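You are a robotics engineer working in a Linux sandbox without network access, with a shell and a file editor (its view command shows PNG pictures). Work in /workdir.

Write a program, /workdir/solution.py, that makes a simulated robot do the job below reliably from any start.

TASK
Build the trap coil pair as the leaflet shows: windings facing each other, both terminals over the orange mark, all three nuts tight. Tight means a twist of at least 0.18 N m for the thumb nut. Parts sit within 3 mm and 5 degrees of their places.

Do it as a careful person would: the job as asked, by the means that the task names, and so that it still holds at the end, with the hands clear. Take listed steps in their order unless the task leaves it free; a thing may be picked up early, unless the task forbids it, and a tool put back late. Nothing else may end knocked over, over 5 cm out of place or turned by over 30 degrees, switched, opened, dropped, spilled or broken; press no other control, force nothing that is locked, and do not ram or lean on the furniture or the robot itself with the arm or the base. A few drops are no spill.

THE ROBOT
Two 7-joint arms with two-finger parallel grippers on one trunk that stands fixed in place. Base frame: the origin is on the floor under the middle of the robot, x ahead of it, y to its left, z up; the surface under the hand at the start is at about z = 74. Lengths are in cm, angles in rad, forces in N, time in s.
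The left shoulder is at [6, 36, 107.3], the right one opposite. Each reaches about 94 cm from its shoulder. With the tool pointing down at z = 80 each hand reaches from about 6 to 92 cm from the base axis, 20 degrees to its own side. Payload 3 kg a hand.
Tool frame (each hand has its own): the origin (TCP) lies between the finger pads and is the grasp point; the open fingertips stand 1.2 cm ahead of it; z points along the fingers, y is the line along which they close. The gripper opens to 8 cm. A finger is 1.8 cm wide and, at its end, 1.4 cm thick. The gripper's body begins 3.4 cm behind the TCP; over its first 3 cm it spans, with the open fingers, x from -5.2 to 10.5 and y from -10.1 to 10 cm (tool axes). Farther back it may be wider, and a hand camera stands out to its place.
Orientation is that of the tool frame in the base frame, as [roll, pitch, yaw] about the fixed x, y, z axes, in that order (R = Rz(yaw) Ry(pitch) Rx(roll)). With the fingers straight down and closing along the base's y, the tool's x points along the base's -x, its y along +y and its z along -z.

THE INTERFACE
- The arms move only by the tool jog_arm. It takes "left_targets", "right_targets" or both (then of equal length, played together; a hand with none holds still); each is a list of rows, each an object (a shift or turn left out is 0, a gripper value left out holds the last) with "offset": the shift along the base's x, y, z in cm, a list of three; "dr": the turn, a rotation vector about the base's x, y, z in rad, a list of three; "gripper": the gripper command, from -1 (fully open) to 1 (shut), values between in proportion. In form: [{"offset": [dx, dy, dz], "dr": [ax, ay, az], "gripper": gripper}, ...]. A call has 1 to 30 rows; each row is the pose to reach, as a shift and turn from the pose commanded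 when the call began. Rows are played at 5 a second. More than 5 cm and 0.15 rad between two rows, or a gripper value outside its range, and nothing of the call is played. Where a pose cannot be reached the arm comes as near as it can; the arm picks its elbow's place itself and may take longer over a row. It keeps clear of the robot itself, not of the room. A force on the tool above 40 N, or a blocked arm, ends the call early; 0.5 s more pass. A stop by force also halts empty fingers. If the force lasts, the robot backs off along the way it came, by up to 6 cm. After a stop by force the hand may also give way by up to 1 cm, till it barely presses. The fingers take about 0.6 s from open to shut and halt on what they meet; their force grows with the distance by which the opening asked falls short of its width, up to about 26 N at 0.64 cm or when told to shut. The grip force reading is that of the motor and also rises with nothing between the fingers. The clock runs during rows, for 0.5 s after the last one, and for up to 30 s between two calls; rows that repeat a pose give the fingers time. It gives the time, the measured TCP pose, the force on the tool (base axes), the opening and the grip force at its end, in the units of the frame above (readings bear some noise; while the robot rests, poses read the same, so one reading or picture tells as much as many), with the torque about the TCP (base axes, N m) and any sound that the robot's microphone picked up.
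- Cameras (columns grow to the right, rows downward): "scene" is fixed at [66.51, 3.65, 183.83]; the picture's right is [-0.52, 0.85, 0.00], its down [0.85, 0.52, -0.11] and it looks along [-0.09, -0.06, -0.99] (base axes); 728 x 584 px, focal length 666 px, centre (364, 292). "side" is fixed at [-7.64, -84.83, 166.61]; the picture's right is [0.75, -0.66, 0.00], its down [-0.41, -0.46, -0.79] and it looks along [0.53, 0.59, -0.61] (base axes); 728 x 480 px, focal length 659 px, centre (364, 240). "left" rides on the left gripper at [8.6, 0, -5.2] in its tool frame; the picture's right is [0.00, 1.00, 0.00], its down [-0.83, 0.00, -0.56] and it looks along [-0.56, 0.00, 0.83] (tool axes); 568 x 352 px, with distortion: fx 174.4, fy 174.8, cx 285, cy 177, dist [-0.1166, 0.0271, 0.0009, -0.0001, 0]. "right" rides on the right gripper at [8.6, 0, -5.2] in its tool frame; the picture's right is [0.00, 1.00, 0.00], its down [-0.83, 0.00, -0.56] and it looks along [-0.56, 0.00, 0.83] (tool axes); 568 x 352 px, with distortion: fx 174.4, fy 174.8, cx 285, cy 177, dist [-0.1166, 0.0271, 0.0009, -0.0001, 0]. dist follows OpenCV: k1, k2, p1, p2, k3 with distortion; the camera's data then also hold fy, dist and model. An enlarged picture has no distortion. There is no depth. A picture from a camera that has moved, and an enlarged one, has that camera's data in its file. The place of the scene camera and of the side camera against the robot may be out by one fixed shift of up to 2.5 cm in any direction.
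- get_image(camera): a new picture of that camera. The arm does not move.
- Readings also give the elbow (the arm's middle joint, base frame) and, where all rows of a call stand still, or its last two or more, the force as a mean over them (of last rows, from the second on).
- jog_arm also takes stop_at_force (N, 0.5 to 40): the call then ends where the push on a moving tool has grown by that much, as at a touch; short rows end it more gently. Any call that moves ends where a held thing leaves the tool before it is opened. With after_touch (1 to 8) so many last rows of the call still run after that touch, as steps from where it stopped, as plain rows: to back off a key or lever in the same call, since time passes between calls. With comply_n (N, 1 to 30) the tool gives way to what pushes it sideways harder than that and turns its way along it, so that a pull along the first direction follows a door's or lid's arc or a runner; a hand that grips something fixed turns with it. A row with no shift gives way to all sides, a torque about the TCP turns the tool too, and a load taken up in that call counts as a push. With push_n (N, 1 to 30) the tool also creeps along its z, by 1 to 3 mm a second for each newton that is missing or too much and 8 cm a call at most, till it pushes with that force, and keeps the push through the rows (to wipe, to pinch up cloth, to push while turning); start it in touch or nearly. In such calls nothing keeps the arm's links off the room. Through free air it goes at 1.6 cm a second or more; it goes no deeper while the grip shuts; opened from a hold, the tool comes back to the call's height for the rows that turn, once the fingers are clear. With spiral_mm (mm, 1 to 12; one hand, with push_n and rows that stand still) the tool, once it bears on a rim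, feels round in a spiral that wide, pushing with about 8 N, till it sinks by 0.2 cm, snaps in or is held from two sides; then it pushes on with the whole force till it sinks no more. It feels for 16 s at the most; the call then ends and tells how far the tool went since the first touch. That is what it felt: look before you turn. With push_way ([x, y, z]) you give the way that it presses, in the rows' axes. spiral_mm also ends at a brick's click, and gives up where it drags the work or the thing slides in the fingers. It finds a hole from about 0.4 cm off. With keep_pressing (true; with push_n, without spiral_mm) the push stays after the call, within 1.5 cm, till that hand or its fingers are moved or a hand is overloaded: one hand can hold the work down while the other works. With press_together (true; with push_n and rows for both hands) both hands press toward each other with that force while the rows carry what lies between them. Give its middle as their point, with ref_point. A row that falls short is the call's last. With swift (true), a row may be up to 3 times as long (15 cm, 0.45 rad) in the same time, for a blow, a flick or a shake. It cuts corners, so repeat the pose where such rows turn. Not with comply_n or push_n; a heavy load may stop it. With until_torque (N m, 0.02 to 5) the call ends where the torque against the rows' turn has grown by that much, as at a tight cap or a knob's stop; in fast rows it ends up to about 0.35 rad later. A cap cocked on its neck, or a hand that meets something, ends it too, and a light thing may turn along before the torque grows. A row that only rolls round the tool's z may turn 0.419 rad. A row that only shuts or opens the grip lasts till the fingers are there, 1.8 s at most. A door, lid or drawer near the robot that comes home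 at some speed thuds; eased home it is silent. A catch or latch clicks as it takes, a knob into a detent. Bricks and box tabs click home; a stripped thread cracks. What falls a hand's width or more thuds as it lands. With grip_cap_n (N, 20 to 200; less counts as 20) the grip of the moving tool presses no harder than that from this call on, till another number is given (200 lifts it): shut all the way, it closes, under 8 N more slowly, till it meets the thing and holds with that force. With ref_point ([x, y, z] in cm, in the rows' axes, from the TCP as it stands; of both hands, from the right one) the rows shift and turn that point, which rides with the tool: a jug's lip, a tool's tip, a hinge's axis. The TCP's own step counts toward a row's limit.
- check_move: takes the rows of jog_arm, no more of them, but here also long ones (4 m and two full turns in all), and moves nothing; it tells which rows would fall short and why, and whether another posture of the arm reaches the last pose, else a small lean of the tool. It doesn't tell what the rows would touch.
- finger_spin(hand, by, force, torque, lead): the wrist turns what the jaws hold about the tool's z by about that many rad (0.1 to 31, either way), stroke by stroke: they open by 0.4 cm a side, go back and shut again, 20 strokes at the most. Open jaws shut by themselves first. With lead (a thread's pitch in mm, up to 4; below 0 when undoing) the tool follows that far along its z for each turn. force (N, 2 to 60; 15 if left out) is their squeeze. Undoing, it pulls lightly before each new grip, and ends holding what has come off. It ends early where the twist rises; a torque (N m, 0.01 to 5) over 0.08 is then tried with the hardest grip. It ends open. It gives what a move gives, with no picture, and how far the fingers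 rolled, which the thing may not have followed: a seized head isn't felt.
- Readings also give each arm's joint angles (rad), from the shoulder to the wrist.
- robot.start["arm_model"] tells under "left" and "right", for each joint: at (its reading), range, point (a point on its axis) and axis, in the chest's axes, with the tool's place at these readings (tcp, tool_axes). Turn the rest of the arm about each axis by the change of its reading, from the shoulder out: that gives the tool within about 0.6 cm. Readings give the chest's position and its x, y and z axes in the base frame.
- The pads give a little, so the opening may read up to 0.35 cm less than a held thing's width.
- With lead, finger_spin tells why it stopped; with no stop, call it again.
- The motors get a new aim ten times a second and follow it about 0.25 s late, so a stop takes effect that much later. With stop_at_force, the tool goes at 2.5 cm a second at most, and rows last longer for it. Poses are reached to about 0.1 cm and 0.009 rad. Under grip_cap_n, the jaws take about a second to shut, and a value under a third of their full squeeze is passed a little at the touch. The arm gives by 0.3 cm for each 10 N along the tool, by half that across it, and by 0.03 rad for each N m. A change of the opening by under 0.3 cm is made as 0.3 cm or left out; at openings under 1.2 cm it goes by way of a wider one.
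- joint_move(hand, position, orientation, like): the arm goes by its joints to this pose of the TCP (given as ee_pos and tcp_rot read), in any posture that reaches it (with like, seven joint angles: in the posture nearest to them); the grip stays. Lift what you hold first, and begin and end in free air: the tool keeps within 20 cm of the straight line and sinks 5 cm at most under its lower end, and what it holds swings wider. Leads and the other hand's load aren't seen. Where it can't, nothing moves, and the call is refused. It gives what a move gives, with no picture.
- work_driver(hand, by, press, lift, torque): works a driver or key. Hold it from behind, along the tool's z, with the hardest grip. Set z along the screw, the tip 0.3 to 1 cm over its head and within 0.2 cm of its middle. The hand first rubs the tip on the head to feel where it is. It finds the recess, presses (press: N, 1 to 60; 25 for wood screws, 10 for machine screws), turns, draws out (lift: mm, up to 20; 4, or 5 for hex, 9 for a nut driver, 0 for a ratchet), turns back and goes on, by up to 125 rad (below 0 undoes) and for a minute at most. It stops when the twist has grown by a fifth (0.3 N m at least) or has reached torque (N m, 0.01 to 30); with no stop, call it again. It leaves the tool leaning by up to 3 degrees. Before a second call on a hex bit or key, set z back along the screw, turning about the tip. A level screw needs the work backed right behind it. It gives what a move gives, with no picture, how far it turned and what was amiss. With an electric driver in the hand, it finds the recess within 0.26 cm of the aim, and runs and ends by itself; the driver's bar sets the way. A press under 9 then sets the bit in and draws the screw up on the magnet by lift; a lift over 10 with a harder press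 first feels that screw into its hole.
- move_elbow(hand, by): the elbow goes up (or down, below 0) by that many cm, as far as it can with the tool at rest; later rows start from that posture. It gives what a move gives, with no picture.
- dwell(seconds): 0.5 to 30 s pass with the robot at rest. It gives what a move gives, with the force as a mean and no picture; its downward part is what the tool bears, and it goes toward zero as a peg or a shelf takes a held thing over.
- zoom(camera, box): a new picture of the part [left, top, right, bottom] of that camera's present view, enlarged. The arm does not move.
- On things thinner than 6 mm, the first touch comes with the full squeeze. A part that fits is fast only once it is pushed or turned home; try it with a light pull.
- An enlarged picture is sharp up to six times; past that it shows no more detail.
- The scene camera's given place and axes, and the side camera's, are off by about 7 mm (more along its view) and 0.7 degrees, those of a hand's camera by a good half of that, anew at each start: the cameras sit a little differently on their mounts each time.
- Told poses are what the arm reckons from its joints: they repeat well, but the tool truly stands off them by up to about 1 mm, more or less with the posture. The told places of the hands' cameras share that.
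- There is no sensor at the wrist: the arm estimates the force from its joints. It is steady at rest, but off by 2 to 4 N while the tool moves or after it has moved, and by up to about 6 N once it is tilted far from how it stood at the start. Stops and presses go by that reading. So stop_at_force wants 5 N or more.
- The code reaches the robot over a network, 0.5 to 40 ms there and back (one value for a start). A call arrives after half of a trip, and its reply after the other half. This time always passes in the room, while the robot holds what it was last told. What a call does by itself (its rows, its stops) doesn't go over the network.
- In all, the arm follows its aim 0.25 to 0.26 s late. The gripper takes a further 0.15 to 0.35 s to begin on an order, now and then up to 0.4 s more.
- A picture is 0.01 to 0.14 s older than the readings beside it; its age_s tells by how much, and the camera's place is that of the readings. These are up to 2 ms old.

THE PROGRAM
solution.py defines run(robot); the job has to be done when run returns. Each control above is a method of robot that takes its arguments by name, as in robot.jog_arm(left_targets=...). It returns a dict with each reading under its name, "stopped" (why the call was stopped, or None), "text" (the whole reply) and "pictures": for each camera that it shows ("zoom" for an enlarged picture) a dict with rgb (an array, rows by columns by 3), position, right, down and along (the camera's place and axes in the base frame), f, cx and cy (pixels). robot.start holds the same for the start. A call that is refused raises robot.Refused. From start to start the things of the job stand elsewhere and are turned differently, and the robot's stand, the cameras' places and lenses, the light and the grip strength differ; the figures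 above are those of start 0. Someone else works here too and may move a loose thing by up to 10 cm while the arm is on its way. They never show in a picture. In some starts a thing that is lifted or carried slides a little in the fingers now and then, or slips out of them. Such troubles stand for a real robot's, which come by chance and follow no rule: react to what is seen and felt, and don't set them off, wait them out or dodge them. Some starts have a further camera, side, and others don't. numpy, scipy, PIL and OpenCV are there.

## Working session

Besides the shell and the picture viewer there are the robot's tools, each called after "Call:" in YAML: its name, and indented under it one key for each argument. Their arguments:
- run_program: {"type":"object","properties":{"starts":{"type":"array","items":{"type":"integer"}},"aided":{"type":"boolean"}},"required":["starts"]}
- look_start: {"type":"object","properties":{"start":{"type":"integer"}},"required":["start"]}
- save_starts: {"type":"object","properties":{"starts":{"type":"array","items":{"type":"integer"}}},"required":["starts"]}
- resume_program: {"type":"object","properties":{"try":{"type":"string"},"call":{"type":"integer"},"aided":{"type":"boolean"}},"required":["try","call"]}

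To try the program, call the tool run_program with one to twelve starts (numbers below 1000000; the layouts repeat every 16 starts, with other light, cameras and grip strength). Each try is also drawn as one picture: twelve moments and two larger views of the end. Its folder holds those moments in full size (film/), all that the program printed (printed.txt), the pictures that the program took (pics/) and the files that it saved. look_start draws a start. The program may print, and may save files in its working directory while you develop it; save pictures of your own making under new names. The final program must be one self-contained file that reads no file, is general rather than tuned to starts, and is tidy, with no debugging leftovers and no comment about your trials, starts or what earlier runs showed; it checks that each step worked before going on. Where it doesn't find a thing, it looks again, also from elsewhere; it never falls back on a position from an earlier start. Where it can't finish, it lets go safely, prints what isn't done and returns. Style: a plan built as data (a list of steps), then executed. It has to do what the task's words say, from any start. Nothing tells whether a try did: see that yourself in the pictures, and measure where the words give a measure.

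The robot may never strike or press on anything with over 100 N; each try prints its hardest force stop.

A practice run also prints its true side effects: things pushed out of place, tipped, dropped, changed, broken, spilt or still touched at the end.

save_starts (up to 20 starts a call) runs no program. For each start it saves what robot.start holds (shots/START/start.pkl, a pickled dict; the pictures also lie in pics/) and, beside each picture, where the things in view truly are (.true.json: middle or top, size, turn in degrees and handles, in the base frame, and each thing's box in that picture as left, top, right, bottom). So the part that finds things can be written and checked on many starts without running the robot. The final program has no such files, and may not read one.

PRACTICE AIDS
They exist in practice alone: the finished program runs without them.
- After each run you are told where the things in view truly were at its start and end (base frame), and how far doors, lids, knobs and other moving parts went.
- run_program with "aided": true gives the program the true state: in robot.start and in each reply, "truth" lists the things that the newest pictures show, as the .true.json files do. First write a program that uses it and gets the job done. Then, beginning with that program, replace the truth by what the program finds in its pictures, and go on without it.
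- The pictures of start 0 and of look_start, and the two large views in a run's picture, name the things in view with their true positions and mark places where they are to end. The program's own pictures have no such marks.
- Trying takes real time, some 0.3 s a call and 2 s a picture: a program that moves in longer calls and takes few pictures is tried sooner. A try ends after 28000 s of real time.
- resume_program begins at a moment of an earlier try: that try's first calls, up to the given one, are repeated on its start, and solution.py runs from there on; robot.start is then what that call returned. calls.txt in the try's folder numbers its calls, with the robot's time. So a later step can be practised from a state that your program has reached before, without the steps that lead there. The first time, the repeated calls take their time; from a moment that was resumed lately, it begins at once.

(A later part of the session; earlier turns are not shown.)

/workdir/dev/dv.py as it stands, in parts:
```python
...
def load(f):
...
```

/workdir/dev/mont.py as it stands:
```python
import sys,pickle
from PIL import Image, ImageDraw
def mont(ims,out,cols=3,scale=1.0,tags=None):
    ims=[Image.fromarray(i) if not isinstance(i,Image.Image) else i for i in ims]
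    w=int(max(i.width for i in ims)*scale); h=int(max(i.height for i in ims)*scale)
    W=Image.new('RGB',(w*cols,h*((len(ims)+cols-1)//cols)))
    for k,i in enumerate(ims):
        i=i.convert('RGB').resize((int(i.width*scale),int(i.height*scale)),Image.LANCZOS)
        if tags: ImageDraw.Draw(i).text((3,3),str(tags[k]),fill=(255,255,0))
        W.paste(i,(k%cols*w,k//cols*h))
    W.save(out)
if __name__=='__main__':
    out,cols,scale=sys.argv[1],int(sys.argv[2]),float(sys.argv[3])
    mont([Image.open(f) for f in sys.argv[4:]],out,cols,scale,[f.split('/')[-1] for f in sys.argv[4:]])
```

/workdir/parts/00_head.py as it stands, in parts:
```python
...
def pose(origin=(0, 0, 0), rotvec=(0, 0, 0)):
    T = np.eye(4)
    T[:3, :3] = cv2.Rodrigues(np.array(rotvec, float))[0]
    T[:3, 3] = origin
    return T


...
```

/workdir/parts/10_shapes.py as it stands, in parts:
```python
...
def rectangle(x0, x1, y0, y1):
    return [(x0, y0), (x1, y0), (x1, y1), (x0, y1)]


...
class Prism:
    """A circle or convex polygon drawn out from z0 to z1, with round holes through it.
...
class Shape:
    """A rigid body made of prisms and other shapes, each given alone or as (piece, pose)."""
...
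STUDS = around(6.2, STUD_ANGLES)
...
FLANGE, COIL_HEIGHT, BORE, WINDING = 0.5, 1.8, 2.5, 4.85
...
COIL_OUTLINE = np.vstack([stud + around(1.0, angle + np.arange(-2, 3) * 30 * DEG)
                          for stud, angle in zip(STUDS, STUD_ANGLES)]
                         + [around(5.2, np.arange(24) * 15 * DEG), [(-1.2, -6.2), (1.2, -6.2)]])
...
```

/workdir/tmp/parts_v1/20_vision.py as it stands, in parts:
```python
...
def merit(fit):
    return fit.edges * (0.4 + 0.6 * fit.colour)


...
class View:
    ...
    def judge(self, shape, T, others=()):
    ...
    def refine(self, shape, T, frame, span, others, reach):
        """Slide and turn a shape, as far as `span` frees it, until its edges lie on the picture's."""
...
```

View /workdir/tmp/m.png

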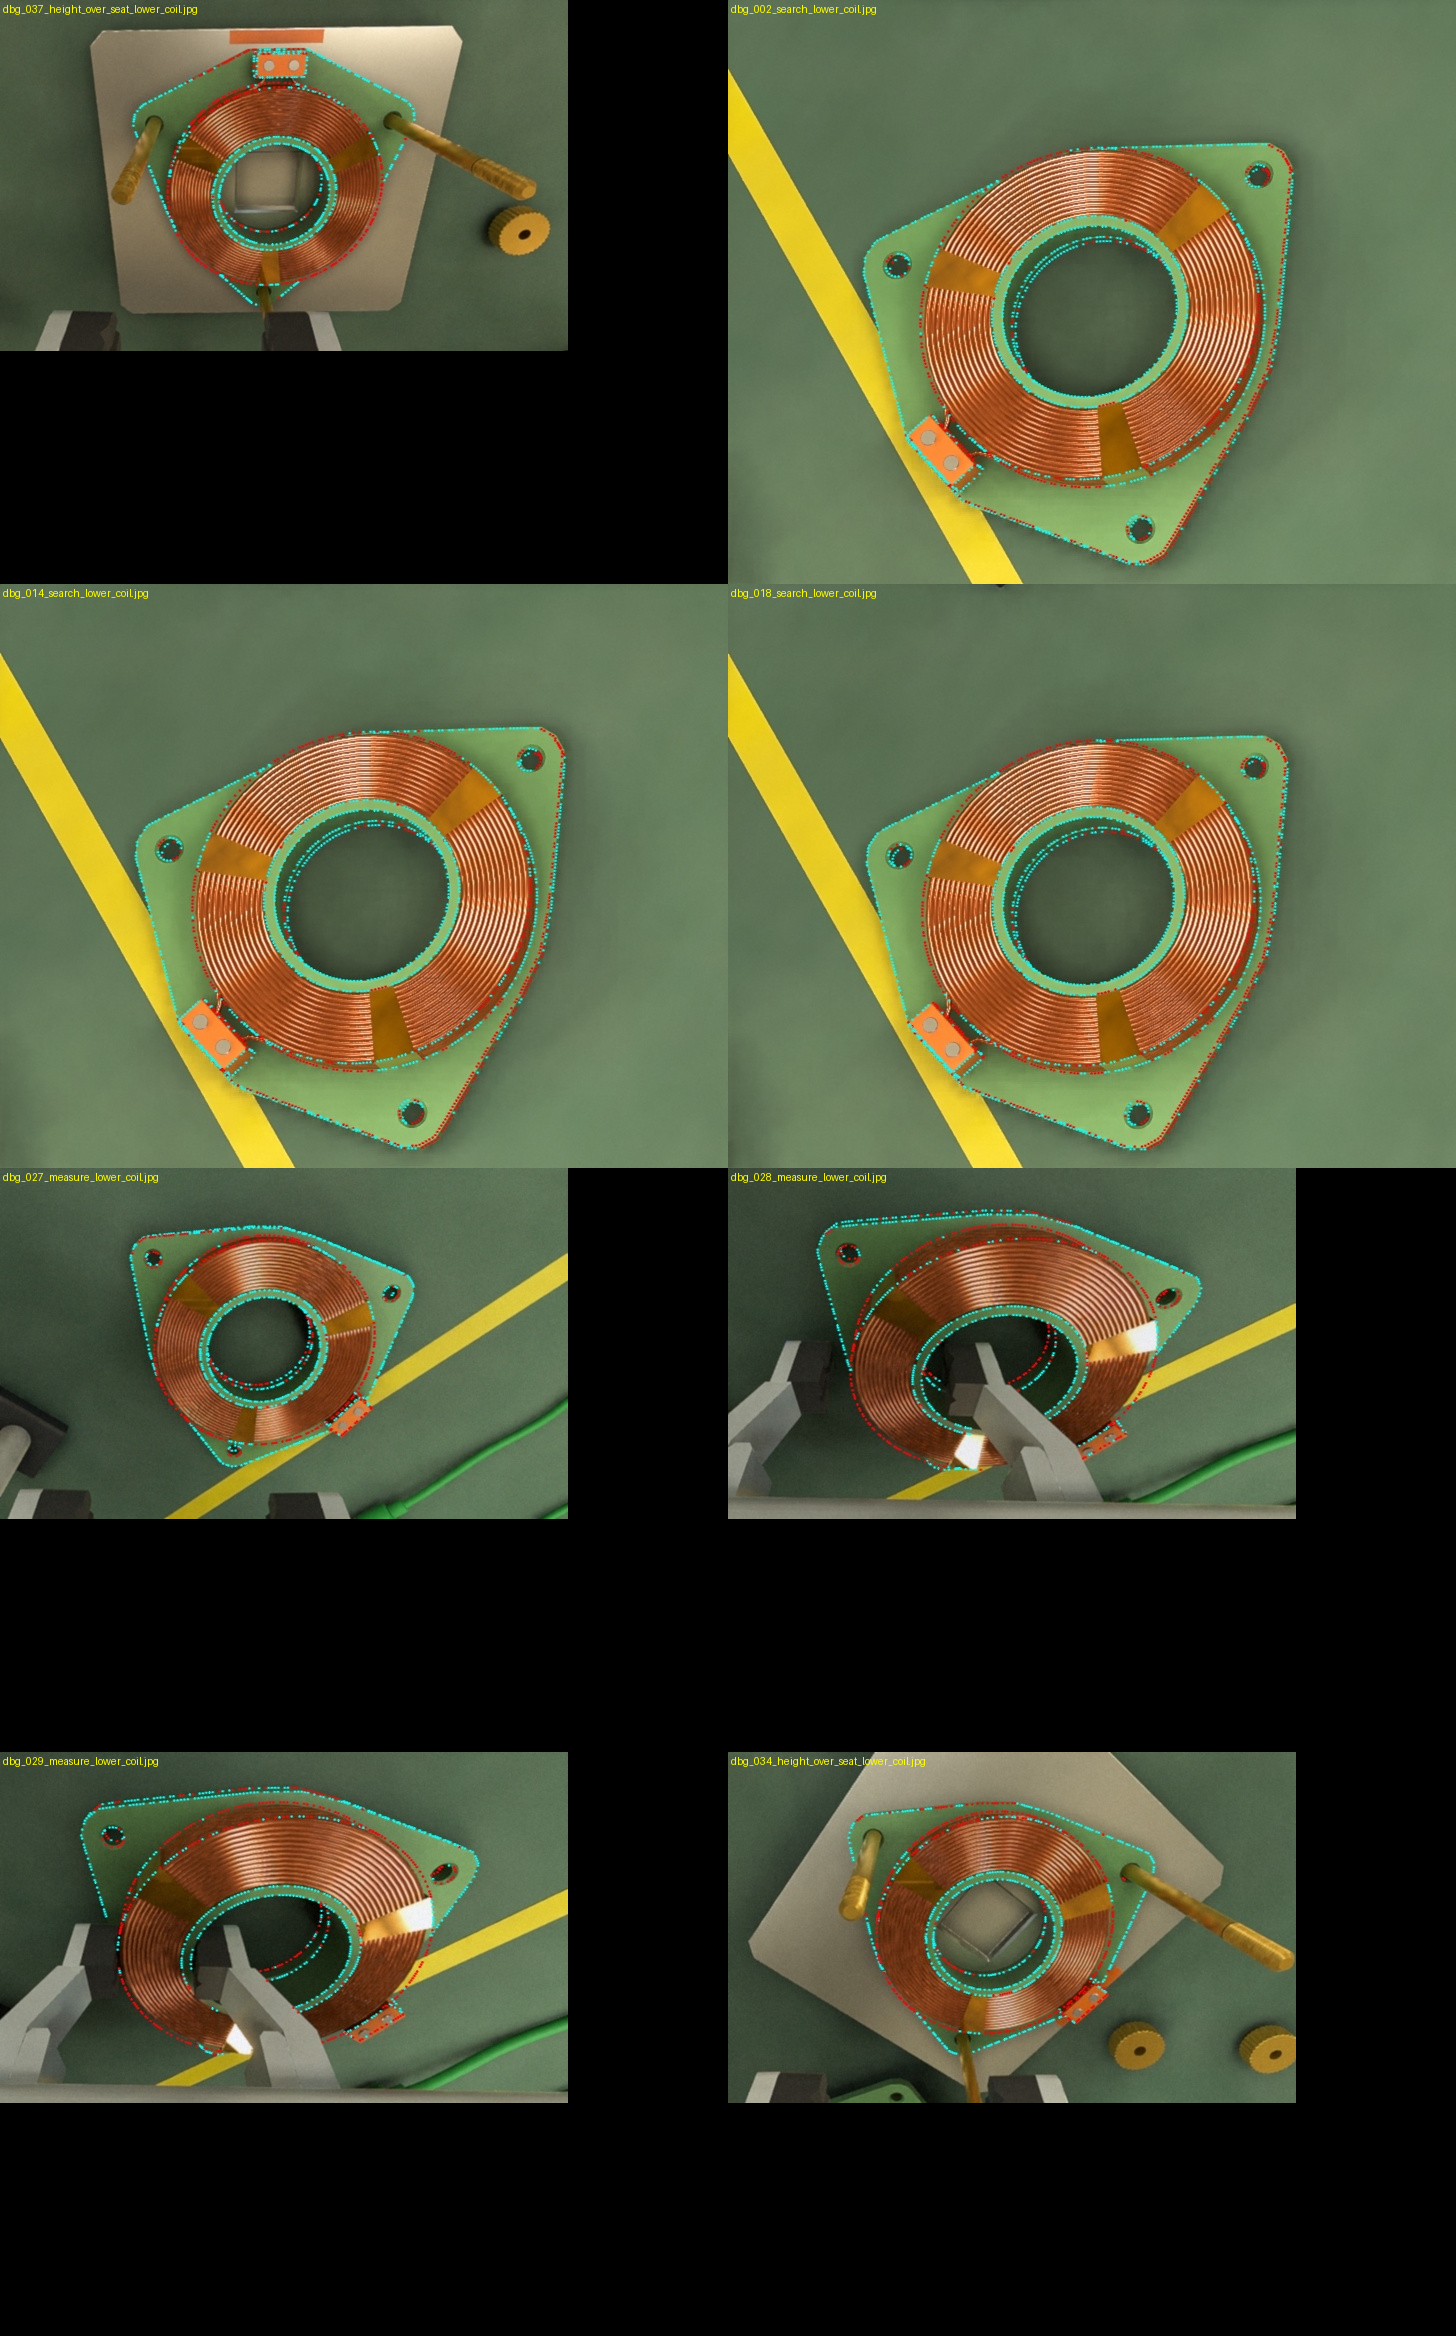

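```bash
cd /workdir/dev; cat > t14.py <<'EOF'
from dv import *
data=[load(f) for f in sorted(glob.glob('/workdir/runs/013_start*/dbg_*measure_lower_coil.pkl'))[::2]+sorted(glob.glob('/workdir/runs/013_start*/dbg_*seat_lower_coil.pkl'))[::2]+sorted(glob.glob('/workdir/runs/013_start*/dbg_002*lower_coil.pkl'))[::2]]
def coil(R,h,hole=.34,hub=2.8):
    return Shape(Prism(COIL_OUTLINE, 0, FLANGE, "lime", [(0, 0, BORE)] + [(*stud, hole) for stud in STUDS]),
    Prism((0, 0, R), FLANGE, h, "red", [(0, 0, hub)]),
    Prism((0, 0, hub), FLANGE, COIL_HEIGHT, None, [(0, 0, BORE)], edges="t"),
    Prism(rectangle(-1, 1, -6.1, -5.2), FLANGE, 1.5, "red"),
    Prism(rectangle(-1, 1, -6.1, -5.2), -0.01, 0, "red", edges="b"))
for a in [(4.85,1.8),(4.8,1.8),(4.75,1.8),(4.7,1.8),(4.8,1.7),(4.75,1.7),(4.7,1.7),(4.75,1.6),(4.75,1.75,.4),(4.75,1.75,.34,2.85)]:
    C=coil(*a); m=[merit(v.judge(C,v.refine(C,d['fit'][0],pose(d['fit'][0][:3,3]),np.array([.3,.3,.1,0,0,.02]),d['oth'],.05),d['oth'])) for v,d in data]
    print(a,np.round(m,2),np.mean(m).round(3))
EOF
python t14.py
```

```text
(4.85, 1.8) [0.59 0.53 0.53 0.6  0.6  0.6  0.54 0.55 0.56 0.57 0.49 0.57 0.55 0.49 0.61 0.62 0.68] 0.568
(4.8, 1.8) [0.64 0.57 0.6  0.69 0.63 0.71 0.61 0.64 0.66 0.63 0.57 0.67 0.62 0.59 0.71 0.73 0.79] 0.65
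(4.75, 1.8) [0.62 0.55 0.6  0.71 0.64 0.69 0.63 0.58 0.67 0.63 0.54 0.69 0.6  0.56 0.69 0.73 0.76] 0.642
(4.7, 1.8) [0.66 0.57 0.6  0.67 0.61 0.69 0.63 0.61 0.65 0.62 0.56 0.68 0.59 0.6  0.71 0.71 0.79] 0.645
(4.8, 1.7) [0.68 0.64 0.65 0.71 0.64 0.74 0.68 0.65 0.7  0.7  0.61 0.71 0.66 0.63 0.72 0.76 0.8 ] 0.688
(4.75, 1.7) [0.66 0.64 0.64 0.73 0.7  0.74 0.67 0.65 0.68 0.68 0.61 0.72 0.64 0.6  0.7  0.74 0.78] 0.681
(4.7, 1.7) [0.68 0.6  0.6  0.68 0.64 0.71 0.6  0.62 0.65 0.62 0.57 0.66 0.57 0.57 0.72 0.73 0.79] 0.648
(4.75, 1.6) [0.61 0.57 0.58 0.69 0.59 0.72 0.6  0.6  0.64 0.63 0.56 0.7  0.56 0.56 0.7  0.72 0.76] 0.635
(4.75, 1.75, 0.4) [0.64 0.61 0.65 0.72 0.66 0.74 0.68 0.64 0.68 0.69 0.59 0.73 0.65 0.62 0.69 0.75 0.78] 0.677
(4.75, 1.75, 0.34, 2.85) [0.58 0.57 0.58 0.69 0.62 0.65 0.65 0.62 0.62 0.64 0.55 0.67 0.56 0.55 0.68 0.68 0.76] 0.628
```

```bash
cd /workdir && ls parts dev && wc -l parts/*
```

```text
dev:
build.sh
dv.py
exp1.py
exp2.py
geo0.py
hook.py
last.py
lib0.py
mont.py
t1.py
t10.py
t11.py
t12.py
t13.py
t14.py
t15.py
t2.py
t3.py
t4.py
t5.py
t6.py
t7.py
t8.py
t9.py

parts:
00_head.py
10_shapes.py
20_vision.py
30_kinds.py
40_robot.py
50_bench.py
60_job.py
70_plan.py
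   76 parts/00_head.py
  223 parts/10_shapes.py
  319 parts/20_vision.py
   95 parts/30_kinds.py
  175 parts/40_robot.py
  210 parts/50_bench.py
  366 parts/60_job.py
   51 parts/70_plan.py
 1515 total
```

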